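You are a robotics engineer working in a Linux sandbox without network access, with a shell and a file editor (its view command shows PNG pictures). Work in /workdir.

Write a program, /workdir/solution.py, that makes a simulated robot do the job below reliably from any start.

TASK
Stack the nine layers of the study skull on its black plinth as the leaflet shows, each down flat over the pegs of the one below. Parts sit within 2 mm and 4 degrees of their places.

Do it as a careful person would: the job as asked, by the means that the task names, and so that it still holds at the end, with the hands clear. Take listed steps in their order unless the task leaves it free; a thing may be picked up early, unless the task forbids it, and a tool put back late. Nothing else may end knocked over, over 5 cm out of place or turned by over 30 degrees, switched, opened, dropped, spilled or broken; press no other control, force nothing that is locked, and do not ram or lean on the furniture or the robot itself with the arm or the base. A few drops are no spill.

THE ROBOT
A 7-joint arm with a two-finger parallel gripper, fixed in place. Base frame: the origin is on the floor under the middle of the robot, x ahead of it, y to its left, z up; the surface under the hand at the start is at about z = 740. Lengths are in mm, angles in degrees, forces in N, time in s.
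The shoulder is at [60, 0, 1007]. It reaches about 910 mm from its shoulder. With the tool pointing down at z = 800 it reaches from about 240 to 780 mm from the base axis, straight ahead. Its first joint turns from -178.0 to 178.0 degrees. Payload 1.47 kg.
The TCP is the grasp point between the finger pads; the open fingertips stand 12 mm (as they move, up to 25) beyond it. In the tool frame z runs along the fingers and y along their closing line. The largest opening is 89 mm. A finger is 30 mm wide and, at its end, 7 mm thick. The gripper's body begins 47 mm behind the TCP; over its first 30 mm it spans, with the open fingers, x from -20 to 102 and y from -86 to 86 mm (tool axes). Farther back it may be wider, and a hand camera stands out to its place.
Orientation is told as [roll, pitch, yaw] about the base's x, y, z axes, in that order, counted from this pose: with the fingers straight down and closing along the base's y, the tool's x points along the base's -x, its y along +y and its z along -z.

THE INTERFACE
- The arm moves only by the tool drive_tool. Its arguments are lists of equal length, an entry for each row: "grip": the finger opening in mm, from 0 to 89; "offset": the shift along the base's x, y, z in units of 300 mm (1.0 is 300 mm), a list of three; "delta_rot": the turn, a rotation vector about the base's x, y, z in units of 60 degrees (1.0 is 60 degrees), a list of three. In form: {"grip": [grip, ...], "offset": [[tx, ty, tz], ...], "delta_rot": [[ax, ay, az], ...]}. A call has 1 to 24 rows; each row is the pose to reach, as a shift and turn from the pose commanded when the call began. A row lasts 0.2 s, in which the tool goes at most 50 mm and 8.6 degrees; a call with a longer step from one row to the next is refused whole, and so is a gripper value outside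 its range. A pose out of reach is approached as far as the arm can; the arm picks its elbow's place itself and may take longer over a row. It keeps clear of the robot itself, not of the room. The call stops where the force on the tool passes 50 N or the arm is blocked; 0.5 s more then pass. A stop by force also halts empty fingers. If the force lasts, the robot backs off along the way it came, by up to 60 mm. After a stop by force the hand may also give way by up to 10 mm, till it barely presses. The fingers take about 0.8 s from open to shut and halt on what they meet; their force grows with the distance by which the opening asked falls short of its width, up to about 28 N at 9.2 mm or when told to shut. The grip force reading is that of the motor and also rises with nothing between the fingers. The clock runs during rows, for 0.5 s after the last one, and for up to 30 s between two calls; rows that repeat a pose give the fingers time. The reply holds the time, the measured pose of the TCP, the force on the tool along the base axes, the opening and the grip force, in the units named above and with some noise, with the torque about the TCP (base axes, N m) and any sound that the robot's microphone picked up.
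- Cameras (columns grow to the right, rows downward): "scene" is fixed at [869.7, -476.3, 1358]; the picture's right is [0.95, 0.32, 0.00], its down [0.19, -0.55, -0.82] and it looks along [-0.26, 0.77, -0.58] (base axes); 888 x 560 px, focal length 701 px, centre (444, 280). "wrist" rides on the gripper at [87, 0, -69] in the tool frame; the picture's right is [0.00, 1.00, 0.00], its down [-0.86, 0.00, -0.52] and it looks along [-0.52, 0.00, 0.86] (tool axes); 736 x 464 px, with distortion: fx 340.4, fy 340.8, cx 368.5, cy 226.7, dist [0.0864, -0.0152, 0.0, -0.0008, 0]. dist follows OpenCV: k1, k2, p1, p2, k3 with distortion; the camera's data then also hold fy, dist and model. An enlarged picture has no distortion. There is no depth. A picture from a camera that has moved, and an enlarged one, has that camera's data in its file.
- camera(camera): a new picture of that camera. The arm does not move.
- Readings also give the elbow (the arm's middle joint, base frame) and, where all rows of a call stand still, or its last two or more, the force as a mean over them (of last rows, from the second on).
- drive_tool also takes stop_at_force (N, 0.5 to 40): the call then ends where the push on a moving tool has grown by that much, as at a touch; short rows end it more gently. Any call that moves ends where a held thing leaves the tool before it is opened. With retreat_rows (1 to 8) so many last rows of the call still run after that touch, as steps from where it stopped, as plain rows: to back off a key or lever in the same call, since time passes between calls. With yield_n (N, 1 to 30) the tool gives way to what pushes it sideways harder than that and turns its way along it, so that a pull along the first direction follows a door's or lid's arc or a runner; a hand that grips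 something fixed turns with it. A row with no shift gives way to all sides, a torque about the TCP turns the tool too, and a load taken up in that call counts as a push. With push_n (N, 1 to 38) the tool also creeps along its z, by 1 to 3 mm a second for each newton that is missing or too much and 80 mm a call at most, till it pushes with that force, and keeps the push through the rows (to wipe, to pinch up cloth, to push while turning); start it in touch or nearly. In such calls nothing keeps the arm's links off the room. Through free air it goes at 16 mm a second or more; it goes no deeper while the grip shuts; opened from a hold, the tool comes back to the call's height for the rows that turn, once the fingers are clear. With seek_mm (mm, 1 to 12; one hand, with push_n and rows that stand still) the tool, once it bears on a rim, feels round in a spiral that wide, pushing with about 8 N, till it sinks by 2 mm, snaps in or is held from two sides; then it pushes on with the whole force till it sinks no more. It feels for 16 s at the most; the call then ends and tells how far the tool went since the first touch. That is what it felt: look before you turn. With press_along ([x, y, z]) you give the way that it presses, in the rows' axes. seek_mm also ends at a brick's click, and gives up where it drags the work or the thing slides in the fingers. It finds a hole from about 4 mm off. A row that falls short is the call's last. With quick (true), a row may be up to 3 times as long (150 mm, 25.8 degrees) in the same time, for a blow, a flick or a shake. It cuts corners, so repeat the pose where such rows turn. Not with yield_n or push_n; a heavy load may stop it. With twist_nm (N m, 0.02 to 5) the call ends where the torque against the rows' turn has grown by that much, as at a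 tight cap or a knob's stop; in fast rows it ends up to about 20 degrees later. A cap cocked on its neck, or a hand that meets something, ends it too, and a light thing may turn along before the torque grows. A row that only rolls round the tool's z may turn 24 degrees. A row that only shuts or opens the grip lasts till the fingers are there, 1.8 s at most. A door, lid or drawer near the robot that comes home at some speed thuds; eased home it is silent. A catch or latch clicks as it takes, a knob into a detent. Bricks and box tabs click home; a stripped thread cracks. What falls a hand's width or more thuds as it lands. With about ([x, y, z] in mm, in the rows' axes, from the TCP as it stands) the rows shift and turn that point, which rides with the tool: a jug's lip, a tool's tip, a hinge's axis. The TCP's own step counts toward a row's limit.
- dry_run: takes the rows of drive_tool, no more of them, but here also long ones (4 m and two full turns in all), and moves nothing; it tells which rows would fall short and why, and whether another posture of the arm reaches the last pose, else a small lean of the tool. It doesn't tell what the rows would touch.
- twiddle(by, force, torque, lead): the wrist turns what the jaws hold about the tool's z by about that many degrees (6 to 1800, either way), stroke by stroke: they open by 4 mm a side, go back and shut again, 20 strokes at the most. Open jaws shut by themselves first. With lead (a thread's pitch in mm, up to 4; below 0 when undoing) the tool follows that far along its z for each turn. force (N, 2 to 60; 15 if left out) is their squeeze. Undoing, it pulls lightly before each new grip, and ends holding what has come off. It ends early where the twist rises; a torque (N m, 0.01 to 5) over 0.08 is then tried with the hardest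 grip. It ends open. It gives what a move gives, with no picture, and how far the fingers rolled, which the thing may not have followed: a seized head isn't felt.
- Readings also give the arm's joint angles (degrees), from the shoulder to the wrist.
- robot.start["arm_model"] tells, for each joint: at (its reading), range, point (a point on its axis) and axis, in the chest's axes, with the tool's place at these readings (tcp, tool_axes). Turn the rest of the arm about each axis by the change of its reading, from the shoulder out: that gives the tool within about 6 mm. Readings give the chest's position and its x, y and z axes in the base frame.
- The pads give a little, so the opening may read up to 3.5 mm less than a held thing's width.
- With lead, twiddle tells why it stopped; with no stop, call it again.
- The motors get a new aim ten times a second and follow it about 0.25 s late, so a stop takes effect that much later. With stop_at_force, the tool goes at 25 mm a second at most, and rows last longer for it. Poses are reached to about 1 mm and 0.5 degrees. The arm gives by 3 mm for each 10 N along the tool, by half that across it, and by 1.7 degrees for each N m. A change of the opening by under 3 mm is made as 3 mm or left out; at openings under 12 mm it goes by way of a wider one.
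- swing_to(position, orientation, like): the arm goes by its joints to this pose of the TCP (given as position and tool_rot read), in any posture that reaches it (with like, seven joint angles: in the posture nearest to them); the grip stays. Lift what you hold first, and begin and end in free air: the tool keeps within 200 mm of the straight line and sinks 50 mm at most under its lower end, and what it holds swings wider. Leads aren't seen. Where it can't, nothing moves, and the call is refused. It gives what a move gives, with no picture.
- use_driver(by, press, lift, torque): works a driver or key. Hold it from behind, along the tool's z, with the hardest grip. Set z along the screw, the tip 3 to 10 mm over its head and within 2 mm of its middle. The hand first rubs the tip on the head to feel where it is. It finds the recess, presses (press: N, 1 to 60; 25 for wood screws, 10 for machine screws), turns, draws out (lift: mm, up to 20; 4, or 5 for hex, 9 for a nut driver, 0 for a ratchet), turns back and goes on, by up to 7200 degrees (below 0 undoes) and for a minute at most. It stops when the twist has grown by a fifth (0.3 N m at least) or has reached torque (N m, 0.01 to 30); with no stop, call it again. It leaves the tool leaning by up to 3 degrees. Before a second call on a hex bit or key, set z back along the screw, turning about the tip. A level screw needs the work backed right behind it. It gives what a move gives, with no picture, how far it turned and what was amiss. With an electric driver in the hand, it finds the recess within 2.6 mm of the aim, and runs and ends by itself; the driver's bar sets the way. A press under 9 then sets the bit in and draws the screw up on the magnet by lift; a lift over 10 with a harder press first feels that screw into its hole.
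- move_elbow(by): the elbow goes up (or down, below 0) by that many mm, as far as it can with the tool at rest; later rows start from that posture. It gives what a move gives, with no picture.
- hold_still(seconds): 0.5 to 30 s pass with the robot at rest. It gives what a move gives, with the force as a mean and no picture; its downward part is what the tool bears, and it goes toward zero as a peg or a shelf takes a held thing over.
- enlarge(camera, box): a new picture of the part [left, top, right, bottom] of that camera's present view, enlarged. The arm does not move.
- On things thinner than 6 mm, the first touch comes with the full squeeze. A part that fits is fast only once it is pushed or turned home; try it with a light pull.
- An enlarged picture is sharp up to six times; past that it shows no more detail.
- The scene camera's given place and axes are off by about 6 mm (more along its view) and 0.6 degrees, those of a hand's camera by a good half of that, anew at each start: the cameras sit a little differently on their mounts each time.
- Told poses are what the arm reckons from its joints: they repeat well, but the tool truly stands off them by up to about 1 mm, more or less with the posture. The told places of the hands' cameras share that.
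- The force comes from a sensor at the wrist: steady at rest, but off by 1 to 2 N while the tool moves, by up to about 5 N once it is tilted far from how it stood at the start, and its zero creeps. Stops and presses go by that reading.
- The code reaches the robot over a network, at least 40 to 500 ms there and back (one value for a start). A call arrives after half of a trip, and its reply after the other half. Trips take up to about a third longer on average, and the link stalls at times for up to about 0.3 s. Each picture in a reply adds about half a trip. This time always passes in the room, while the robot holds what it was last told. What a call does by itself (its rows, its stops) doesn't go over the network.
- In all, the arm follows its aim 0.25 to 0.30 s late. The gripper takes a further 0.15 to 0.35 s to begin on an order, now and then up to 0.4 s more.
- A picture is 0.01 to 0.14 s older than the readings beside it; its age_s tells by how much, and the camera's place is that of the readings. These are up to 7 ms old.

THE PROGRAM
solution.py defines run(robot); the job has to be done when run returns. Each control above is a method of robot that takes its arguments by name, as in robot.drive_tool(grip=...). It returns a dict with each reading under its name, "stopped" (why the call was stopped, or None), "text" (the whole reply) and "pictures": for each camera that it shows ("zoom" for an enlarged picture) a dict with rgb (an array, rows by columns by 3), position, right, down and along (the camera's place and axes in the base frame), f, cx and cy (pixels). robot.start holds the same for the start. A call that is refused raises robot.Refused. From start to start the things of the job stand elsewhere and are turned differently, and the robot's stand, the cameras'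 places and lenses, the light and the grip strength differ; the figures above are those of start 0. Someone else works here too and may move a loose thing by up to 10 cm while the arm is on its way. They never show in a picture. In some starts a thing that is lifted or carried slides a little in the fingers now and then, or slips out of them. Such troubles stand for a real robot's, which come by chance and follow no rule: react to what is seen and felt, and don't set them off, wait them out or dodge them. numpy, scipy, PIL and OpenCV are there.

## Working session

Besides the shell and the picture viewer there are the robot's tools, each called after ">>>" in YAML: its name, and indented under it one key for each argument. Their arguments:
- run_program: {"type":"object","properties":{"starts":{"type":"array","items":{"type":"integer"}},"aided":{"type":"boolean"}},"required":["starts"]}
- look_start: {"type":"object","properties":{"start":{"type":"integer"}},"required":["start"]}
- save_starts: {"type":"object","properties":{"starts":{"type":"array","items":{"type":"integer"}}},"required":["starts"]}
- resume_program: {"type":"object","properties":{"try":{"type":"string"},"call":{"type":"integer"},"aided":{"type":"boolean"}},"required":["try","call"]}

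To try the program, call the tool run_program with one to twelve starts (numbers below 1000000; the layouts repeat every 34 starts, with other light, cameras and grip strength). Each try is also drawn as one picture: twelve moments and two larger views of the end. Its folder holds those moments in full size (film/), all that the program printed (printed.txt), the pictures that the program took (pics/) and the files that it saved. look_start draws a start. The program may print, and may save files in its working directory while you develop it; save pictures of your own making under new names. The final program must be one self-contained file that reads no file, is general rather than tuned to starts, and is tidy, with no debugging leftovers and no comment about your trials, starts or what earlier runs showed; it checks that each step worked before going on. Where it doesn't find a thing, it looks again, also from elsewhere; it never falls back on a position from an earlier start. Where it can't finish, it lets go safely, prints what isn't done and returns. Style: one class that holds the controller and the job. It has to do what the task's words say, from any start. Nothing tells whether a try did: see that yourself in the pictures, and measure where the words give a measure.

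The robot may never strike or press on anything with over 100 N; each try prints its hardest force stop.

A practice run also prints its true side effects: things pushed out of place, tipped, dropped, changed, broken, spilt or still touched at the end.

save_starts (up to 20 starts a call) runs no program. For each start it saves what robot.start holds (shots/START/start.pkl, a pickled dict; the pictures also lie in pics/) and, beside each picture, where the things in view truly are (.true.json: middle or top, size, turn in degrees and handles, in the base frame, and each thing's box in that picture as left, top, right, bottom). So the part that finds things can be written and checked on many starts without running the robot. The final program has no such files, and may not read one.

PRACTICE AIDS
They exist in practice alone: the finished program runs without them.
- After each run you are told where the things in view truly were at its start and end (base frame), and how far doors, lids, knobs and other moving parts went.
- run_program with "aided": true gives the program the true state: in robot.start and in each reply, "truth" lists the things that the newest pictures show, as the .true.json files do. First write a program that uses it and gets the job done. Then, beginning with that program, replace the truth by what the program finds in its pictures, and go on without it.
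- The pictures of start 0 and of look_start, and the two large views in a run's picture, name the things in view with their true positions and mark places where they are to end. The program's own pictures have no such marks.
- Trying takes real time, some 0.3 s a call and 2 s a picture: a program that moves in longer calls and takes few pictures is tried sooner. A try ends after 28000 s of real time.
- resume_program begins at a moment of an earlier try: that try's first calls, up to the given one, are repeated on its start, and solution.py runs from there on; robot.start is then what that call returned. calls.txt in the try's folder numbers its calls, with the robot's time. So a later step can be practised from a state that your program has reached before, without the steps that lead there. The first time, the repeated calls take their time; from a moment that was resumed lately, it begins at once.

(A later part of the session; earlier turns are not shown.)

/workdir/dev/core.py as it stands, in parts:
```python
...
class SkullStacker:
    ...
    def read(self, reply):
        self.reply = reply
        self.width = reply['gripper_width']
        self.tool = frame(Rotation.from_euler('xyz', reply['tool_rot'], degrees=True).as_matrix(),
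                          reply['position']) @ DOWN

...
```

```bash
cd /workdir && grep -n "PICK dome" -A26 runs/033_start236/trace.txt | cut -c1-200 | sed 's/ q \[[^]]*\]//' | head -34; cat runs/033_start236/printed.txt | cut -c1-200 | head; ls runs | grep -c . ; grep -n "PICK dome" -A16 runs/033_start235/trace.txt | cut -c1-170 | sed 's/ q \[[^]]*\]//' | head -22
```

```text
257:PICK dome
258-   . 198 drive 21 441.1 [299.1, 76.0, 818.9] [1.2, 16.6, 173.0] F [0.1, 0.5, -0.1] w 18.4 ff 0.0  mean force: [0.29, 0.69, -0.25]
259- M 56 sight dome sup 1.00 sc 0.86 vs guess [4.39, 5.04, 4.21][0.99, -0.15, 0.25] z 747.98 tilt 0.60
260- HOLD x 12.418925439074783 pitch 16 open 18 cost 19.7 firm True direct True r/roll [256. -25.]
261-   . 200 drive 4 442.8 [303.9, 78.5, 796.4] [0.1, 16.3, 172.9] F [0.2, 0.6, 0.0] w 18.4 ff 0.0  mean force: [0.24, 0.53, -0.07]
262-   . 201 drive 15 446.5 [304.1, 79.4, 780.7] [0.4, 16.6, 173.0] F [0.1, 0.9, -0.1] w 18.4 ff 0.2  mean force: [0.08, 0.85, 0.08]
263- feel_down left -0.29 xy [0.01 0.31]
264-   . 202 drive 1 447.8 [304.1, 79.4, 780.7] [0.4, 16.6, 173.0] F [0.1, 0.9, 0.4] w 14.0 ff 21.2  mean force: [0.07, 0.85, 0.15]
265-   . 203 drive 6 449.6 [304.1, 79.4, 795.2] [0.4, 16.6, 173.0] F [0.2, 0.6, -0.6] w 14.0 ff 20.6  mean force: [0.1, 0.56, -0.74]
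266-   . 204 drive 21 453.8 [396.6, -247.1, 930.7] [0.1, 16.1, 76.7] F [0.7, 0.4, 0.1] w 0.0 ff 15.3 stopped in row 19: the held thing left the tool; the commanded po
267-   . 205 drive 1 455.0 [396.6, -246.9, 930.8] [0.1, 16.1, 76.7] F [0.4, 0.6, 0.2] w 18.0 ff 0.1  mean force: [0.55, 0.56, 0.18]
268-   T moved dome [381.0, -214.0, 782.0] 85.0 -> [341.0, -238.0, 748.0] -177.0 171
269-TROUBLE
270-   . 206 drive 6 456.9 [396.3, -246.7, 955.7] [0.1, 16.1, 76.7] F [0.5, 0.5, 0.2] w 18.0 ff 0.0  mean force: [0.4, 0.45, 0.23]
271-LOCATE dome
272-   . 207 drive 9 459.3 [406.6, -254.1, 1079.4] [-0.2, 0.0, 76.6] F [0.6, 0.3, 0.0] w 18.0 ff 0.0  mean force: [0.47, 0.41, -0.11]
273-   . 208 swing 0 461.0 [406.6, -253.8, 1079.0] [-0.2, -0.1, 76.6] F [0.5, 0.2, -0.2] w 18.0 ff 0.0  
274-   . 209 drive 15 465.5 [397.2, -241.9, 944.5] [-0.1, 0.1, 144.5] F [0.5, 0.4, 0.1] w 88.4 ff 0.0  mean force: [0.46, 0.38, 0.11]
275- M 57 locate dome NONE
276- M 58 locate dome sup 0.64 sc 0.19 vs guess [-40.79, -12.23, 0.46][10.99, 2.23, -164.31] z 859.14 tilt 28.78
277- M 59 locate dome sup 0.60 sc 0.15 vs guess [-73.01, -5.47, -1.27][-3.88, 0.94, 174.96] z 888.65 tilt 61.49
278-   . 211 drive 20 477.0 [397.9, -241.6, 943.8] [0.1, 0.2, -115.7] F [0.3, 0.5, 0.0] w 88.4 ff 0.1  mean force: [0.42, 0.56, -0.11]
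279- M 60 locate dome NONE
280-   . 213 drive 22 489.0 [397.4, -241.5, 943.4] [-0.2, -0.2, 99.7] F [0.4, 0.6, 0.1] w 88.4 ff 0.1  
281-   . 214 drive 12 492.0 [397.2, -241.4, 943.7] [-0.2, -0.1, 44.3] F [0.0, 0.3, 0.1] w 88.4 ff 0.1  mean force: [0.22, 0.13, 0.0]
282- M 61 locate dome NONE
283-   . 216 drive 22 503.4 [443.6, -236.4, 1139.3] [0.5, 39.8, 148.8] F [-0.2, 0.9, -0.2] w 88.4 ff 0.1  
--
300:PICK dome
301-   . 232 drive 20 541.0 [358.0, -243.4, 827.2] [12.0, 16.2, 96.0] F [0.3, 0.5, 0.4] w 18.0 ff 0.0  mean force: [0.42, 0.36, 0.44]
302- M 62 sight dome NONE
303-LOCATE dome
304-   . 234 drive 18 545.5 [342.2, -239.3, 944.0] [0.0, -0.1, 139.8] F [0.8, 0.4, 0.2] w 88.4 ff 0.1  mean force: [0.84, 0.28, -0.02]
305- M 63 locate dome NONE
tips -0.49
Trouble: the dome layer has slipped out of the fingers.
Trouble: not found: dome.
Trouble: the hand could not be brought to the dome layer.
Trouble: not found: dome.
Trouble: not found: dome.
Trouble: the hand could not be brought to the dome layer.
Trouble: not found: dome.
Trouble: not found: dome.
Trouble: not found: dome.
158
312:PICK dome
313-   . 228 drive 17 470.6 [345.3, 20.6, 819.6] [-0.3, 15.6, -164.7] F [0.4, -0.3, 0.2] w 18.1 ff 0.0  mean force: [0.52, -0.31, 0.03]
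314- M 70 sight dome sup 1.00 sc 0.85 vs guess [5.21, -7.17, 4.18][-0.37, -0.3, -0.17] z 747.82 tilt 0.24
315- HOLD x 12.418925439074783 pitch 16 open 18 cost 19.7 firm True direct True r/roll [293.  13.]
316-   . 230 drive 4 472.3 [351.9, 16.2, 795.9] [0.3, 15.9, -164.1] F [0.0, 0.0, 0.2] w 18.1 ff 0.1  mean force: [0.13, -0.03, 0.22]
317-   . 231 drive 14 475.7 [352.5, 15.9, 782.1] [0.3, 15.9, -164.2] F [0.6, 0.0, -0.1] w 18.1 ff 0.0  mean force: [0.47, 0.01, -0.03]
318- feel_down left 0.46 xy [0.45 0.35]
319-   . 232 drive 1 476.9 [352.4, 15.9, 782.1] [0.3, 15.9, -164.1] F [0.2, 0.0, 0.0] w 14.1 ff 27.2  mean force: [0.47, -0.09, 0.03]
320-   . 233 drive 6 478.7 [352.1, 15.1, 797.0] [0.3, 15.9, -164.2] F [0.5, 0.3, -0.1] w 14.1 ff 27.2  mean force: [0.39, 0.11, -0.24]
321-   . 234 drive 14 482.1 [475.4, -181.1, 928.5] [-0.1, 15.9, 179.9] F [0.4, 0.1, -0.2] w 14.1 ff 27.0  mean force: [0.38, 0.18, -0.29
322- M 71 measure_held dome sup 0.92 sc 0.55 vs guess [-0.07, 0.16, -0.05][-0.2, -0.13, 0.15] z 894.17 tilt 0.06
323- M 72 sight_top forehead sup 0.97 sc 0.97 vs guess [-0.3, 0.33, 0.18][0.02, -0.0, 0.0] z 823.38 tilt 0.02
324-   . 237 drive 7 483.8 [474.3, -282.1, 902.8] [-0.2, 15.9, 179.9] F [0.6, -0.2, -0.3] w 0.0 ff 21.7 stopped in row 3: the held thing 
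325-   . 238 drive 1 485.0 [474.2, -281.6, 902.6] [-0.2, 15.9, 179.9] F [0.1, 0.0, -0.2] w 18.1 ff 0.0  mean force: [0.17, 0.03, -0.11]
326-TROUBLE
327-   . 239 drive 6 486.8 [474.2, -281.7, 928.1] [-0.2, 15.9, 179.9] F [0.4, 0.1, 0.2] w 18.1 ff 0.0  mean force: [0.31, 0.15, 0.33]
328-LOCATE dome
--
336:PICK dome
337-   . 242 drive 12 502.7 [464.4, -193.2, 824.1] [12.8, 6.0, 155.7] F [0.5, 0.0, 0.1] w 12.0 ff 0.1  mean force: [0.45, -0.06, 0.05]
338- M 78 sight dome sup 1.00 sc 0.99 vs guess [-0.08, -0.16, 0.42][-0.05, 0.17, 0.03] z 748.78 tilt 14.18
339- HOLD x -7 pitch 0 open 12 cost 44.9 firm False direct False r/roll [453.   2.]
```

```bash
cd /workdir && cat > solution.py <<'EOF'
import numpy as np
def run(robot):
    cmd=np.array(robot.start['position'],float); rot=np.zeros(3)
    def go(rows,grip=20,tag=''):
        nonlocal cmd
        r=robot.drive_tool(grip=[grip]*len(rows),offset=[(np.array(x[:3])/300).tolist() for x in rows],delta_rot=[[0,0,x[3]/60 if len(x)>3 else 0] for x in rows])
        cmd=cmd+rows[-1][:3]
        print(tag,np.round(rows[-1],1).tolist(),'err',np.round(np.array(r['position'])-cmd,1).tolist(),r['tool_rot'])
    go([[0,-20*i,-15*i] for i in range(1,7)]+[[0,-120,-90]]*2)
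    for _ in range(4): go([[0,0,0]],tag='still')
    for _ in range(8): go([[0.3,0,0]]*3,tag='x')
    for _ in range(8): go([[0,0.3,0]]*3,tag='y')
    for d in (0.8,-0.8,1.2,-1.2,1.6,-1.6,2.5,-2.5): go([[d,0,0]]*3,tag='x')
    for _ in range(4): go([[0,0,3,1.4]]+[[0,0,0]]*3,tag='land')
    for _ in range(4): go([[0.3,0,3,1.4]]+[[0.3,0,0]]*3,tag='land')
EOF
```

```text
(no output)
```

>>> run_program:
  starts: [0]
  aided: true

```text
start 0: the program ran to its end; ended at 48 s after 37 calls; force stops 0; side effects: none; picture: runs/045_start0/film.png
truly, at the start (base frame, mm): skull plinth middle [637.0, 255.0, 751.0], turned -47.0 degrees; chin layer middle [667.0, 85.0, 757.0], turned -47.0 degrees; lower teeth layer middle [512.0, 467.0, 757.0], turned -58.0 degrees; upper teeth layer middle [873.0, 115.0, 757.0], turned -47.0 degrees; cheek layer middle [796.0, 204.0, 757.0], turned -47.0 degrees; eye layer middle [387.0, 245.0, 757.0], turned 46.0 degrees; brow layer middle [744.0, -4.0, 757.0], turned -47.0 degrees; forehead layer middle [430.0, 593.0, 757.0], turned -23.0 degrees; dome layer middle [215.0, 418.0, 754.0], turned -77.0 degrees; crown layer middle [340.0, 515.0, 762.0], turned 30.0 degrees; skull board middle [392.0, 415.0, 744.0], turned -43.0 degrees; layer board middle [771.0, 101.0, 744.0], turned -47.0 degrees
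truly, at the end (base frame, mm): skull plinth middle [637.0, 255.0, 751.0], turned -47.0 degrees; chin layer middle [667.0, 85.0, 757.0], turned -47.0 degrees; lower teeth layer middle [512.0, 467.0, 757.0], turned -58.0 degrees; upper teeth layer middle [873.0, 115.0, 757.0], turned -47.0 degrees; cheek layer middle [796.0, 204.0, 757.0], turned -47.0 degrees; eye layer middle [387.0, 245.0, 757.0], turned 46.0 degrees; brow layer middle [744.0, -4.0, 757.0], turned -47.0 degrees; forehead layer middle [430.0, 593.0, 757.0], turned -23.0 degrees; dome layer middle [215.0, 418.0, 754.0], turned -77.0 degrees; crown layer middle [340.0, 515.0, 762.0], turned 30.0 degrees; layer board middle [771.0, 101.0, 744.0], turned -47.0 degrees; skull board middle [392.0, 415.0, 744.0], turned -43.0 degrees
 [0, -120, -90] err [-0.1, -0.5, -0.3] [-0.1, 0.2, 0.1]
still [0, 0, 0] err [0.0, -0.2, -0.1] [-0.1, 0.1, 0.1]
still [0, 0, 0] err [-0.1, -0.2, -0.1] [-0.1, 0.1, 0.1]
still [0, 0, 0] err [0.0, -0.2, -0.1] [-0.1, 0.1, 0.1]
still [0, 0, 0] err [0.0, -0.2, -0.1] [-0.1, 0.1, 0.1]
x [0.3, 0.0, 0.0] err [-0.3, -0.2, -0.1] [-0.1, 0.1, 0.1]
x [0.3, 0.0, 0.0] err [-0.7, -0.2, -0.1] [-0.1, 0.1, 0.1]
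x [0.3, 0.0, 0.0] err [0.1, 0.1, -0.2] [-0.1, 0.2, 0.1]
x [0.3, 0.0, 0.0] err [-0.2, 0.1, -0.2] [-0.1, 0.1, 0.1]
x [0.3, 0.0, 0.0] err [-0.5, 0.1, -0.2] [-0.1, 0.1, 0.1]
x [0.3, 0.0, 0.0] err [0.2, 0.5, -0.1] [-0.1, 0.1, 0.1]
x [0.3, 0.0, 0.0] err [-0.1, 0.5, -0.1] [-0.1, 0.1, 0.1]
x [0.3, 0.0, 0.0] err [-0.4, 0.5, -0.1] [-0.1, 0.1, 0.1]
y [0.0, 0.3, 0.0] err [-0.4, 0.2, -0.1] [-0.1, 0.1, 0.1]
y [0.0, 0.3, 0.0] err [-0.4, -0.1, -0.1] [-0.1, 0.1, 0.1]
y [0.0, 0.3, 0.0] err [-0.4, -0.4, -0.1] [-0.1, 0.1, 0.1]
y [0.0, 0.3, 0.0] err [0.1, 0.5, -0.1] [-0.1, 0.1, 0.1]
y [0.0, 0.3, 0.0] err [0.1, 0.2, -0.1] [-0.1, 0.1, 0.1]
y [0.0, 0.3, 0.0] err [0.1, -0.1, -0.1] [-0.1, 0.1, 0.1]
y [0.0, 0.3, 0.0] err [0.1, -0.4, -0.1] [-0.1, 0.1, 0.1]
y [0.0, 0.3, 0.0] err [-0.3, 0.4, -0.1] [-0.1, 0.1, 0.1]
x [0.8, 0.0, 0.0] err [-0.1, 0.6, -0.1] [-0.1, 0.1, 0.1]
x [-0.8, 0.0, 0.0] err [-0.3, 0.3, 0.0] [-0.1, 0.1, 0.1]
x [1.2, 0.0, 0.0] err [-0.2, 0.5, -0.2] [-0.1, 0.1, 0.1]
x [-1.2, 0.0, 0.0] err [-0.3, 0.4, 0.1] [-0.1, 0.1, 0.1]
x [1.6, 0.0, 0.0] err [-0.1, -0.1, 0.1] [-0.1, 0.2, 0.1]
x [-1.6, 0.0, 0.0] err [0.1, 0.6, -0.1] [-0.1, 0.1, 0.1]
x [2.5, 0.0, 0.0] err [-0.1, 0.1, 0.0] [-0.1, 0.1, 0.1]
x [-2.5, 0.0, 0.0] err [0.2, 0.5, -0.1] [-0.1, 0.1, 0.1]
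land [0, 0, 0] err [0.3, 0.5, 0.0] [-0.1, 0.1, 0.1]
land [0, 0, 0] err [0.3, 0.5, -0.1] [-0.1, 0.1, -0.2]
land [0, 0, 0] err [0.2, 0.5, 0.0] [-0.1, 0.1, -0.2]
land [0, 0, 0] err [-0.1, 0.4, 0.1] [-0.1, 0.0, -0.1]
land [0.3, 0.0, 0.0] err [-0.2, 0.5, -0.1] [-0.1, 0.0, -0.1]
land [0.3, 0.0, 0.0] err [-0.4, 0.5, 0.1] [-0.1, 0.0, 0.3]
land [0.3, 0.0, 0.0] err [-0.2, 0.6, 0.2] [-0.1, 0.0, 0.1]
land [0.3, 0.0, 0.0] err [-0.1, 0.6, -0.3] [-0.1, -0.1, 0.1]
```

```bash
cd /workdir && cat > solution.py <<'EOF'
import numpy as np
def run(robot):
    def go(rows,tag='',**k):
        r=robot.drive_tool(grip=[0]*len(rows),offset=[(np.array(x[:3])/300).tolist() for x in rows],delta_rot=[[0,0,x[3]/60 if len(x)>3 else 0] for x in rows],**k)
        print(tag,r['clock'],r['position'],r['tool_rot'],r['force'],r['wrist_torque'],r['stopped'])
        return r
    print(robot.start['position'],robot.start['stopped'])
    go([[0,0,0]]*6,'push6',push_n=6,press_along=[0,0,-1])
    go([[0,0,0]]*6,'push10',push_n=10,press_along=[0,0,-1])
    go([[0,0,0]]*6,'push14',push_n=14,press_along=[0,0,-1])
EOF
grep -h "feel_down left" runs/033*/trace.txt runs/043*/trace.txt | awk '$3<1.5 && $3>-1' | tr -d '[]' | awk '{x+=$5*$5;y+=$6*$6;n++} END{print n, sqrt(x/n), sqrt(y/n)}'
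```

```text
175 0.357578 0.349359
```

>>> resume_program:
  try: "043_start264"
  call: 47
  aided: true

```text
start 264: the program ran to its end; ended at 115 s after 3 calls; force stops 0; side effects: ls layer1 is still touched; picture: runs/046_start264/film.png
truly, at the start (base frame, mm): skull plinth middle [533.0, -147.0, 751.0], turned -93.0 degrees; chin layer middle [392.0, -311.0, 757.0], turned -90.0 degrees; lower teeth layer middle [588.0, 55.0, 757.0], turned -98.0 degrees; upper teeth layer middle [640.0, -459.0, 757.0], turned 174.0 degrees; cheek layer middle [615.0, -317.0, 757.0], turned -92.0 degrees; eye layer middle [409.0, 26.0, 757.0], turned -98.0 degrees; brow layer middle [374.0, -450.0, 757.0], turned 163.0 degrees; forehead layer middle [667.0, 224.0, 757.0], turned -153.0 degrees; dome layer middle [348.0, 247.0, 756.0], turned 80.0 degrees; crown layer middle [523.0, 210.0, 762.0], turned -165.0 degrees; skull board middle [512.0, 126.0, 744.0], turned -98.0 degrees
truly, at the end (base frame, mm): skull plinth middle [533.0, -148.0, 751.0], turned -93.0 degrees; chin layer middle [532.0, -148.0, 765.0], turned -93.0 degrees; upper teeth layer middle [640.0, -459.0, 757.0], turned 174.0 degrees; cheek layer middle [615.0, -317.0, 757.0], turned -92.0 degrees; eye layer middle [409.0, 26.0, 757.0], turned -98.0 degrees; brow layer middle [374.0, -450.0, 757.0], turned 163.0 degrees; forehead layer middle [667.0, 224.0, 757.0], turned -153.0 degrees; layer board middle [480.0, -370.0, 744.0], turned -90.0 degrees; skull board middle [512.0, 126.0, 744.0], turned -98.0 degrees; skull leaflet middle [840.0, -146.0, 873.0], turned -83.0 degrees
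[518.6, -147.7, 782.3] stopped in row 10: the force on the tool changed by as much as was asked; the commanded pose now lies on the row's line, as far along as the tool got
push6 111.2 [518.4, -147.6, 780.2] [-0.2, -0.2, 177.0] [-2.4, 0.9, 1.2] [0.08, 0.02, 0.05] None
push10 113.1 [518.8, -147.8, 777.4] [-0.2, -0.2, 176.9] [-5.2, 1.2, 8.8] [0.3, 0.05, 0.03] None
push14 114.9 [519.1, -148.1, 777.2] [-0.2, -0.1, 176.9] [-6.0, 2.8, 13.4] [-0.24, 0.21, 0.14] None
```

```bash
cd /workdir && tail -62 runs/040_start271/calls.txt | cut -c1-110; cat runs/040_start271/printed.txt
```

```text
206 419.9 s enlarge
207 422.0 s drive_tool
208 422.1 s enlarge
209 423.6 s drive_tool
210 427.0 s drive_tool
211 428.2 s drive_tool
212 430.4 s drive_tool
213 431.9 s drive_tool
214 436.9 s drive_tool
215 438.5 s drive_tool
216 440.6 s drive_tool
217 442.8 s drive_tool
218 444.4 s drive_tool
219 446.3 s drive_tool
220 448.5 s drive_tool
221 448.6 s enlarge
222 450.5 s drive_tool
223 452.4 s drive_tool
224 452.4 s enlarge
225 455.6 s drive_tool
226 455.7 s enlarge
227 465.5 s drive_tool
228 465.6 s enlarge
229 467.2 s drive_tool
230 470.8 s drive_tool
231 472.0 s drive_tool
232 473.9 s drive_tool
233 476.5 s drive_tool
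234 476.6 s enlarge
235 476.8 s enlarge
236 478.9 s drive_tool
237 479.0 s enlarge
238 480.5 s drive_tool
239 484.0 s drive_tool
240 485.6 s drive_tool
241 487.8 s drive_tool
242 489.0 s drive_tool
243 491.1 s drive_tool
244 493.3 s drive_tool
245 493.4 s enlarge
246 498.6 s drive_tool
247 498.7 s enlarge
248 500.4 s drive_tool
249 504.1 s drive_tool
250 505.5 s drive_tool
251 507.3 s drive_tool
252 510.9 s drive_tool
253 511.0 s enlarge
254 511.2 s enlarge
255 513.5 s drive_tool
256 517.2 s drive_tool
257 518.4 s drive_tool
258 520.7 s drive_tool
259 522.1 s drive_tool
260 523.7 s drive_tool
261 525.5 s drive_tool
262 525.6 s enlarge
263 529.8 s drive_tool
264 529.9 s enlarge
265 533.6 s drive_tool
266 533.7 s enlarge
267 535.8 s drive_tool
Trouble: the dome layer does not lie flat in its place.
All nine layers are stacked.
```

```bash
cd /workdir && cat > dev/x_spiral.py <<'EOF'
import numpy as np
L=('chin', 'lower teeth', 'upper teeth', 'cheek', 'eye', 'brow', 'forehead', 'dome', 'crown')
EXP=[1.5,-6.5,-11.2,-15.8,-18.7,-18,-21,-17.8,-11.2]
def run(robot):
    def state():
        t=robot.camera(camera='scene')['truth']; t=t['things'] if isinstance(t,dict) else t
        T={x['name'].replace(' layer','').replace('skull ',''):x for x in t}; p=T['plinth']; a=np.radians(p['yaw']-90); R=np.array([[np.cos(a),np.sin(a)],[-np.sin(a),np.cos(a)]])
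        print('plinth',p['centre'],p['yaw'],[((R@np.subtract(T[n]['centre'],p['centre'])[:2]-[e,0]).round(1).tolist(),int(T[n]['yaw']-p['yaw']),int(T[n]['centre'][2])) for n,e in zip(L,EXP) if n in T])
    def go(rows,tag='',**k):
        r=robot.drive_tool(grip=[0]*len(rows),offset=[(np.array(x[:3])/300).tolist() for x in rows],delta_rot=[[0,0,x[3]/60 if len(x)>3 else 0] for x in rows],**k)
        print(tag,r['clock'],r['position'],r['tool_rot'],r['force'],r['wrist_torque'],r['stopped'])
        return r
    print(robot.start['position'],robot.start['force'],robot.start['stopped']); state()
    N=40; pts=[np.zeros(3)]+[np.r_[3.5*(1-i/N)*np.array([np.cos(i*np.pi/4),np.sin(i*np.pi/4)]),0] for i in range(N+1)]
    for i in range(0,8,2): go([p-pts[i] for p in pts[i+1:i+3]],'sp')
    go([p-pts[8] for p in pts[9:21]],'sp'); go([p-pts[20] for p in pts[21:]+[pts[-1]]*2],'sp'); state()
EOF
cp dev/x_spiral.py solution.py
```

```text
(no output)
```

>>> resume_program:
  try: "040_start271"
  call: 256
  aided: true

```text
start 271: the program ran to its end; ended at 530 s after 8 calls; force stops 0; side effects: ls layer9 is still touched; picture: runs/047_start271/film.png
truly, at the start (base frame, mm): skull plinth middle [574.0, 352.0, 751.0], turned 152.0 degrees; chin layer middle [532.0, 93.0, 757.0], turned -45.0 degrees; lower teeth layer middle [434.0, 498.0, 757.0], turned 5.0 degrees; upper teeth layer middle [794.0, 155.0, 757.0], turned 66.0 degrees; cheek layer middle [657.0, 217.0, 757.0], turned -45.0 degrees; eye layer middle [291.0, 283.0, 757.0], turned 151.0 degrees; brow layer middle [665.0, 16.0, 757.0], turned 155.0 degrees; forehead layer middle [338.0, 665.0, 754.0], turned 65.0 degrees; dome layer middle [133.0, 452.0, 755.0], turned 54.0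 degrees; crown layer middle [244.0, 493.0, 762.0], turned -176.0 degrees; skull board middle [304.0, 445.0, 744.0], turned -45.0 degrees
truly, at the end (base frame, mm): skull plinth middle [574.0, 352.0, 751.0], turned 152.0 degrees; chin layer middle [575.0, 354.0, 765.0], turned 152.0 degrees; lower teeth layer middle [571.0, 347.0, 776.0], turned 152.0 degrees; upper teeth layer middle [569.0, 344.0, 787.0], turned 152.0 degrees; cheek layer middle [567.0, 340.0, 799.0], turned 152.0 degrees; eye layer middle [565.0, 337.0, 810.0], turned 151.0 degrees; brow layer middle [566.0, 339.0, 821.0], turned 150.0 degrees; forehead layer middle [564.0, 336.0, 832.0], turned 150.0 degrees; dome layer middle [566.0, 339.0, 842.0], turned 150.0 degrees; crown layer middle [567.0, 341.0, 867.0], turned 147.0 degrees; skull leaflet middle [721.0, 537.0, 873.0], turned -46.0 degrees; layer board middle [636.0, 113.0, 744.0], turned -45.0 degrees; skull board middle [304.0, 445.0, 744.0], turned -45.0 degrees
[570.4, 345.6, 888.1] [0.2, -0.4, -0.1] stopped in row 15: the force on the tool changed by as much as was asked; the commanded pose now lies on the row's line, as far along as the tool got
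plinth [574.0, 352.0, 751.0] 152.0 [([0.7, 0.1], 0, 765), ([0.7, 0.3], 0, 776), ([0.9, 0.2], 0, 787), ([1.4, 1.4], 0, 799), ([1.7, 0.0], 0, 810), ([1.9, 0.5], -1, 821), ([2.2, 1.3], -2, 832), ([1.7, 0.5], -3, 846), ([0.4, 1.1], -4, 866)]
sp 518.4 [572.0, 347.6, 887.8] [-0.3, -0.2, -147.9] [0.2, -0.3, -0.7] [0.03, 0.03, 0.0] None
sp 519.4 [567.5, 347.0, 888.3] [-0.3, -0.2, -147.9] [0.5, -0.4, -0.9] [0.07, 0.07, -0.02] None
sp 520.4 [567.7, 342.3, 887.8] [-0.3, -0.2, -148.0] [0.2, -0.2, -0.8] [0.03, 0.03, -0.01] None
sp 521.5 [572.5, 342.9, 887.7] [-0.3, -0.2, -148.0] [0.3, -0.1, -0.9] [0.02, 0.05, 0.0] None
sp 524.5 [568.7, 346.6, 888.1] [-0.3, -0.2, -147.9] [0.3, -0.4, -0.8] [0.07, 0.04, 0.01] None
sp 529.7 [569.7, 344.4, 888.3] [-0.3, -0.2, -148.0] [0.0, -0.4, -1.0] [0.06, 0.0, 0.0] None
plinth [574.0, 352.0, 751.0] 152.0 [([0.7, 0.1], 0, 765), ([0.7, 0.3], 0, 776), ([1.8, 0.7], 0, 787), ([1.9, 0.5], 0, 799), ([1.2, 0.9], -1, 810), ([2.8, 1.0], -2, 821), ([2.2, 1.3], -2, 832), ([2.6, 1.0], -2, 842), ([-1.8, 1.0], -5, 867)]
```

```bash
cd /workdir && ls runs/040_start271 runs/040_start271/pics | head -30; ls runs/040_start271/pics | tail -30; cat > solution.py <<'EOF'
import numpy as np
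def run(robot):
    t=robot.camera(camera='scene')['truth']; t=t['things'] if isinstance(t,dict) else t
    print(robot.start.keys())
    for x in t:
        if x['name'][:4] in ('dome','fore','brow','crow'): print({k:v for k,v in x.items() if k!='box'})
EOF
```

```text
runs/040_start271:
calls.txt
film
film.png
pics
printed.txt
solution.py

runs/040_start271/pics:
000_scene.json
000_scene.png
000_wrist.json
000_wrist.png
005_zoom.json
005_zoom.png
008_zoom.json
008_zoom.png
011_zoom.json
011_zoom.png
014_zoom.json
014_zoom.png
017_zoom.json
017_zoom.png
019_zoom.json
019_zoom.png
022_zoom.json
022_zoom.png
026_zoom.json
026_zoom.png
029_zoom.json
248_zoom.json
248_zoom.png
262_zoom.json
262_zoom.png
265_zoom.json
265_zoom.png
267_zoom.json
267_zoom.png
269_zoom.json
269_zoom.png
276_zoom.json
276_zoom.png
277_zoom.json
277_zoom.png
279_zoom.json
279_zoom.png
287_zoom.json
287_zoom.png
290_zoom.json
290_zoom.png
296_zoom.json
296_zoom.png
297_zoom.json
297_zoom.png
306_zoom.json
306_zoom.png
308_zoom.json
308_zoom.png
310_zoom.json
310_zoom.png
```

>>> resume_program:
  try: "040_start271"
  call: 244
  aided: true

```text
start 271: the program ran to its end; ended at 493 s after 1 calls; force stops 0; side effects: none; picture: runs/048_start271/film.png
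truly, at the start (base frame, mm): skull plinth middle [574.0, 352.0, 751.0], turned 152.0 degrees; chin layer middle [532.0, 93.0, 757.0], turned -45.0 degrees; lower teeth layer middle [434.0, 498.0, 757.0], turned 5.0 degrees; upper teeth layer middle [794.0, 155.0, 757.0], turned 66.0 degrees; cheek layer middle [657.0, 217.0, 757.0], turned -45.0 degrees; eye layer middle [291.0, 283.0, 757.0], turned 151.0 degrees; brow layer middle [665.0, 16.0, 757.0], turned 155.0 degrees; forehead layer middle [338.0, 665.0, 754.0], turned 65.0 degrees; dome layer middle [133.0, 452.0, 755.0], turned 54.0 degrees; crown layer middle [244.0, 493.0, 762.0], turned -176.0 degrees; skull board middle [304.0, 445.0, 744.0], turned -45.0 degrees
truly, at the end (base frame, mm): skull plinth middle [574.0, 352.0, 751.0], turned 152.0 degrees; chin layer middle [575.0, 354.0, 765.0], turned 152.0 degrees; lower teeth layer middle [571.0, 347.0, 776.0], turned 152.0 degrees; upper teeth layer middle [568.0, 343.0, 787.0], turned 152.0 degrees; cheek layer middle [566.0, 339.0, 799.0], turned 152.0 degrees; eye layer middle [565.0, 337.0, 810.0], turned 152.0 degrees; brow layer middle [565.0, 337.0, 821.0], turned 152.0 degrees; forehead layer middle [564.0, 335.0, 832.0], turned 152.0 degrees; dome layer middle [565.0, 338.0, 842.0], turned 152.0 degrees; crown layer middle [244.0, 493.0, 762.0], turned -176.0 degrees; skull leaflet middle [721.0, 537.0, 873.0], turned -46.0 degrees; layer board middle [636.0, 113.0, 744.0], turned -45.0 degrees; skull board middle [304.0, 445.0, 744.0], turned -45.0 degrees
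dict_keys(['stopped', 'text', 'clock', 'position', 'tool_rot', 'force', 'mean force', 'wrist_torque', 'gripper_width', 'finger_force', 'joint angles', 'elbow', "joints allow a turn about the tool's z of", 'chest position', 'chest axes', 'truth', 'pictures', 'arm_model'])
{'name': 'brow layer', 'centre': [565.0, 337.0, 821.0], 'size': [89.0, 125.0, 18.0], 'yaw': 152.0, 'tilt': 0, 'foot_top_z': [812.0, 830.0]}
{'name': 'forehead layer', 'centre': [564.0, 335.0, 832.0], 'size': [85.0, 106.0, 18.0], 'yaw': 152.0, 'tilt': 0, 'foot_top_z': [823.0, 841.0]}
{'name': 'dome layer', 'centre': [565.0, 338.0, 842.0], 'size': [75.0, 90.0, 16.0], 'yaw': 152.0, 'tilt': 0, 'foot_top_z': [834.0, 851.0]}
{'name': 'crown layer', 'centre': [244.0, 493.0, 762.0], 'size': [52.0, 58.0, 29.0], 'yaw': -176.0, 'tilt': 0, 'foot_top_z': [748.0, 777.0]}
```

```bash
cd /workdir && cat > solution.py <<'EOF'
import numpy as np
def run(robot):
    def state():
        t=robot.camera(camera='scene')['truth']; t=t['things'] if isinstance(t,dict) else t
        print('   ',[(x['name'][:4],x['centre'],x['yaw'],x['tilt'],x['foot_top_z']) for x in t if x['name'][:4] in ('dome','crow')])
    def go(rows,tag='',**k):
        r=robot.drive_tool(grip=[0]*len(rows),offset=[(np.array(x[:3])/300).tolist() for x in rows],delta_rot=[[0,0,x[3]/60 if len(x)>3 else 0] for x in rows],**k)
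        print(tag,r['position'],r['tool_rot'],r['force'],r['wrist_torque'],r['gripper_width'],r['stopped'])
        return r
    print(robot.start['position'],robot.start['gripper_width'],robot.start['finger_force']); state()
    for d in (4,1.5,1.5,1.5,1.5,1.5):
        go([[0,0,-d]]*2); state()
EOF
python3 - <<'EOF'
import cv2,numpy as np
ims=[cv2.imread(f'/workdir/runs/040_start271/pics/{n}_zoom.png') for n in (290,296,297,306,308,310)]
ims=[cv2.resize(i,(int(i.shape[1]*min(480/i.shape[1],360/i.shape[0])),int(i.shape[0]*min(480/i.shape[1],360/i.shape[0])))) for i in ims]
o=np.zeros((720,1440,3),np.uint8)
for k,i in enumerate(ims): o[(k//3)*360:(k//3)*360+i.shape[0],(k%3)*480:(k%3)*480+i.shape[1]]=i
cv2.imwrite('/workdir/a.png',o)
EOF
```

```text
(no output)
```

>>> resume_program:
  try: "040_start271"
  call: 255
  aided: true

```text
start 271: the program ran to its end; ended at 521 s after 13 calls; force stops 0; side effects: ls layer9 is still touched; picture: runs/049_start271/film.png
truly, at the start (base frame, mm): skull plinth middle [574.0, 352.0, 751.0], turned 152.0 degrees; chin layer middle [532.0, 93.0, 757.0], turned -45.0 degrees; lower teeth layer middle [434.0, 498.0, 757.0], turned 5.0 degrees; upper teeth layer middle [794.0, 155.0, 757.0], turned 66.0 degrees; cheek layer middle [657.0, 217.0, 757.0], turned -45.0 degrees; eye layer middle [291.0, 283.0, 757.0], turned 151.0 degrees; brow layer middle [665.0, 16.0, 757.0], turned 155.0 degrees; forehead layer middle [338.0, 665.0, 754.0], turned 65.0 degrees; dome layer middle [133.0, 452.0, 755.0], turned 54.0 degrees; crown layer middle [244.0, 493.0, 762.0], turned -176.0 degrees; skull board middle [304.0, 445.0, 744.0], turned -45.0 degrees
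truly, at the end (base frame, mm): skull plinth middle [574.0, 352.0, 751.0], turned 152.0 degrees; chin layer middle [575.0, 354.0, 765.0], turned 152.0 degrees; lower teeth layer middle [571.0, 347.0, 776.0], turned 152.0 degrees; upper teeth layer middle [568.0, 343.0, 787.0], turned 152.0 degrees; cheek layer middle [566.0, 339.0, 799.0], turned 152.0 degrees; eye layer middle [565.0, 337.0, 810.0], turned 152.0 degrees; brow layer middle [565.0, 337.0, 821.0], turned 152.0 degrees; forehead layer middle [564.0, 335.0, 832.0], turned 152.0 degrees; dome layer middle [565.0, 337.0, 842.0], turned 152.0 degrees; crown layer middle [569.0, 343.0, 860.0], turned 152.0 degrees; skull leaflet middle [721.0, 537.0, 873.0], turned -46.0 degrees; layer board middle [636.0, 113.0, 744.0], turned -45.0 degrees; skull board middle [304.0, 445.0, 744.0], turned -45.0 degrees
[569.9, 345.3, 898.7] 14.0 27.7
    [('dome', [565.0, 338.0, 842.0], 152.0, 0, [834.0, 851.0]), ('crow', [569.0, 343.0, 871.0], 152.0, 1, [856.0, 885.0])]
 [569.8, 345.2, 894.7] [-0.3, -0.5, -148.4] [0.4, -0.4, -0.9] [0.06, 0.05, 0.0] 14.0 None
    [('dome', [565.0, 338.0, 842.0], 152.0, 0, [834.0, 851.0]), ('crow', [568.0, 343.0, 867.0], 152.0, 1, [852.0, 881.0])]
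 [569.9, 345.3, 893.7] [-0.3, -0.5, -148.4] [0.3, -0.6, -0.9] [0.08, 0.05, 0.0] 14.0 None
    [('dome', [565.0, 338.0, 842.0], 152.0, 0, [834.0, 851.0]), ('crow', [568.0, 343.0, 865.0], 152.0, 1, [851.0, 880.0])]
 [569.8, 345.4, 891.5] [-0.3, -0.5, -148.4] [0.5, -0.2, -0.6] [0.05, 0.06, 0.0] 14.0 None
    [('dome', [565.0, 337.0, 842.0], 152.0, 0, [834.0, 851.0]), ('crow', [569.0, 343.0, 863.0], 152.0, 1, [848.0, 878.0])]
 [570.1, 345.5, 890.4] [-0.3, -0.5, -148.4] [0.4, -0.1, -0.7] [0.06, 0.03, 0.0] 14.0 None
    [('dome', [565.0, 337.0, 842.0], 152.0, 0, [834.0, 851.0]), ('crow', [569.0, 343.0, 862.0], 152.0, 1, [847.0, 877.0])]
 [569.9, 345.4, 889.2] [-0.3, -0.5, -148.4] [0.3, -0.4, -0.8] [0.09, 0.04, 0.01] 14.0 None
    [('dome', [565.0, 337.0, 842.0], 152.0, 0, [834.0, 851.0]), ('crow', [569.0, 343.0, 861.0], 152.0, 1, [846.0, 876.0])]
 [569.9, 345.5, 888.4] [-0.3, -0.4, -148.5] [-0.2, -0.7, 1.3] [0.07, 0.03, -0.01] 14.0 None
    [('dome', [565.0, 337.0, 842.0], 152.0, 0, [834.0, 851.0]), ('crow', [569.0, 343.0, 860.0], 152.0, 0, [845.0, 875.0])]
```

View /workdir/a.png

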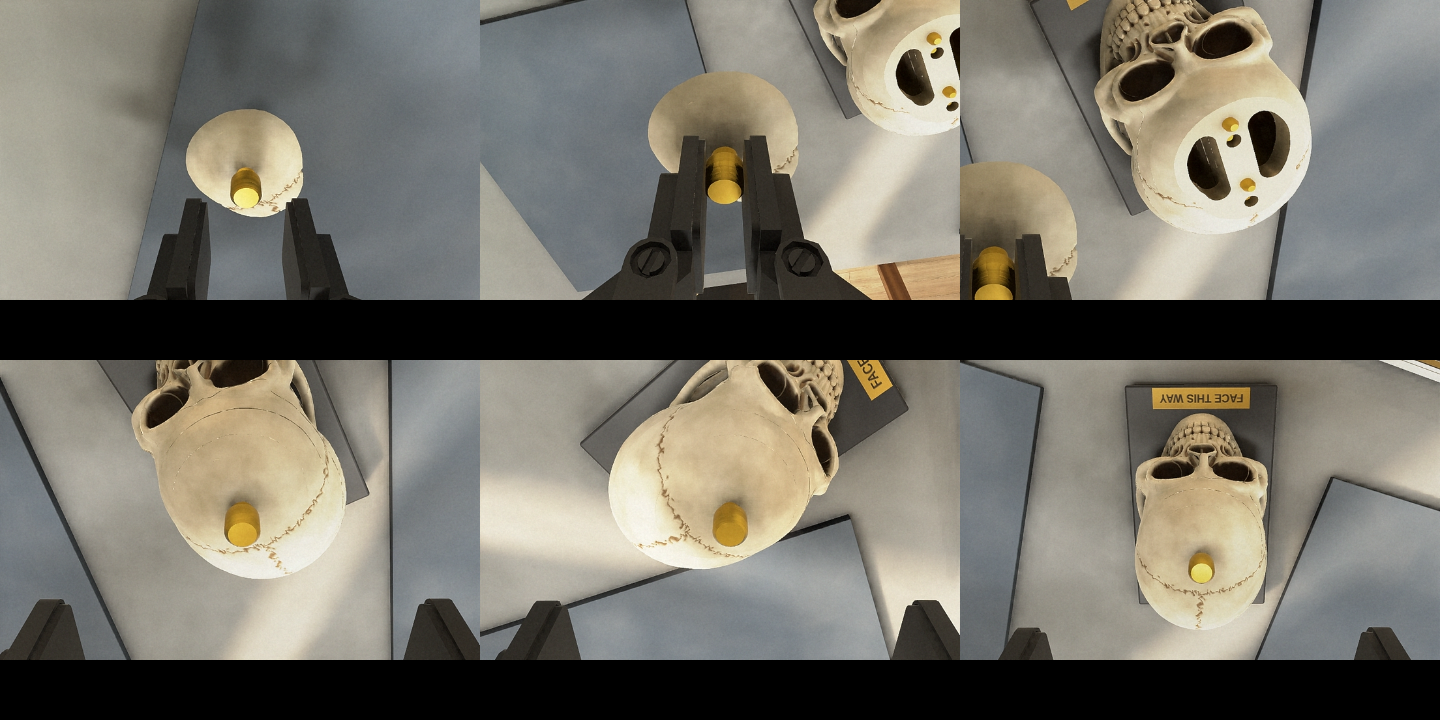

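```bash
cd /workdir && python3 - <<'EOF'
s=open('dev/x_spiral.py').read()
s=s.replace("    N=40;","    go([[0,0,0]],'shut'); state()\n    N=40;")
open('solution.py','w').write(s)
EOF
```

```text
(no output)
```

>>> resume_program:
  try: "040_start271"
  call: 257
  aided: true

```text
start 271: the program ran to its end; ended at 533 s after 10 calls; force stops 0; side effects: ls layer9 is still touched; picture: runs/050_start271/film.png
truly, at the start (base frame, mm): skull plinth middle [574.0, 352.0, 751.0], turned 152.0 degrees; chin layer middle [532.0, 93.0, 757.0], turned -45.0 degrees; lower teeth layer middle [434.0, 498.0, 757.0], turned 5.0 degrees; upper teeth layer middle [794.0, 155.0, 757.0], turned 66.0 degrees; cheek layer middle [657.0, 217.0, 757.0], turned -45.0 degrees; eye layer middle [291.0, 283.0, 757.0], turned 151.0 degrees; brow layer middle [665.0, 16.0, 757.0], turned 155.0 degrees; forehead layer middle [338.0, 665.0, 754.0], turned 65.0 degrees; dome layer middle [133.0, 452.0, 755.0], turned 54.0 degrees; crown layer middle [244.0, 493.0, 762.0], turned -176.0 degrees; skull board middle [304.0, 445.0, 744.0], turned -45.0 degrees
truly, at the end (base frame, mm): skull plinth middle [574.0, 352.0, 751.0], turned 152.0 degrees; chin layer middle [575.0, 354.0, 765.0], turned 152.0 degrees; lower teeth layer middle [572.0, 347.0, 776.0], turned 152.0 degrees; upper teeth layer middle [569.0, 343.0, 787.0], turned 151.0 degrees; cheek layer middle [567.0, 339.0, 799.0], turned 151.0 degrees; eye layer middle [566.0, 336.0, 810.0], turned 150.0 degrees; brow layer middle [566.0, 337.0, 821.0], turned 150.0 degrees; forehead layer middle [565.0, 334.0, 832.0], turned 150.0 degrees; dome layer middle [566.0, 337.0, 842.0], turned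 150.0 degrees; crown layer middle [569.0, 343.0, 860.0], turned 150.0 degrees; skull leaflet middle [721.0, 537.0, 873.0], turned -46.0 degrees; layer board middle [636.0, 113.0, 744.0], turned -45.0 degrees; skull board middle [304.0, 445.0, 744.0], turned -45.0 degrees
[569.7, 345.1, 888.3] [0.4, -0.3, -0.4] None
plinth [574.0, 352.0, 751.0] 152.0 [([0.7, 0.1], 0, 765), ([0.7, 0.3], 0, 776), ([1.8, 0.7], 0, 787), ([1.9, 0.5], 0, 799), ([1.2, 0.9], -1, 810), ([2.8, 1.0], -2, 821), ([2.2, 1.3], -2, 832), ([2.1, 1.8], -2, 842), ([1.8, 0.7], -1, 860)]
shut 520.0 [569.7, 345.1, 888.3] [-0.3, -0.3, -148.0] [0.2, -0.3, -0.4] [0.07, 0.02, 0.0] None
plinth [574.0, 352.0, 751.0] 152.0 [([0.7, 0.1], 0, 765), ([0.7, 0.3], 0, 776), ([1.8, 0.7], 0, 787), ([1.9, 0.5], 0, 799), ([1.7, 0.0], -1, 810), ([1.9, 0.5], -2, 821), ([1.3, 0.8], -3, 832), ([1.7, 0.5], -2, 842), ([0.9, 0.2], -2, 860)]
sp 521.2 [572.2, 346.6, 888.2] [-0.3, -0.5, -148.0] [-0.7, -1.9, -0.1] [0.02, 0.08, -0.02] None
sp 522.2 [567.7, 347.9, 888.3] [-0.3, -0.2, -147.9] [1.8, -0.6, -0.4] [0.03, -0.01, 0.01] None
sp 523.3 [567.0, 343.6, 888.4] [-0.4, -0.3, -147.9] [0.4, 0.6, -0.4] [0.05, 0.05, -0.01] None
sp 524.3 [571.4, 342.8, 888.1] [-0.5, -0.4, -147.9] [-1.6, 0.1, 0.1] [0.09, 0.1, 0.02] None
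sp 527.3 [568.8, 346.2, 888.4] [-0.3, -0.3, -148.0] [1.0, -0.6, -0.6] [0.05, -0.01, 0.01] None
sp 532.5 [569.3, 344.9, 888.2] [-0.3, -0.3, -148.0] [0.0, -0.5, -0.7] [0.06, 0.01, 0.0] None
plinth [574.0, 352.0, 751.0] 152.0 [([0.7, 0.1], 0, 765), ([1.1, -0.6], 0, 776), ([0.9, 0.2], -1, 787), ([1.0, 0.1], -1, 799), ([0.8, -0.4], -2, 810), ([1.0, 0.0], -2, 821), ([0.9, -0.5], -2, 832), ([0.8, 0.0], -2, 842), ([0.9, 0.2], -2, 860)]
```

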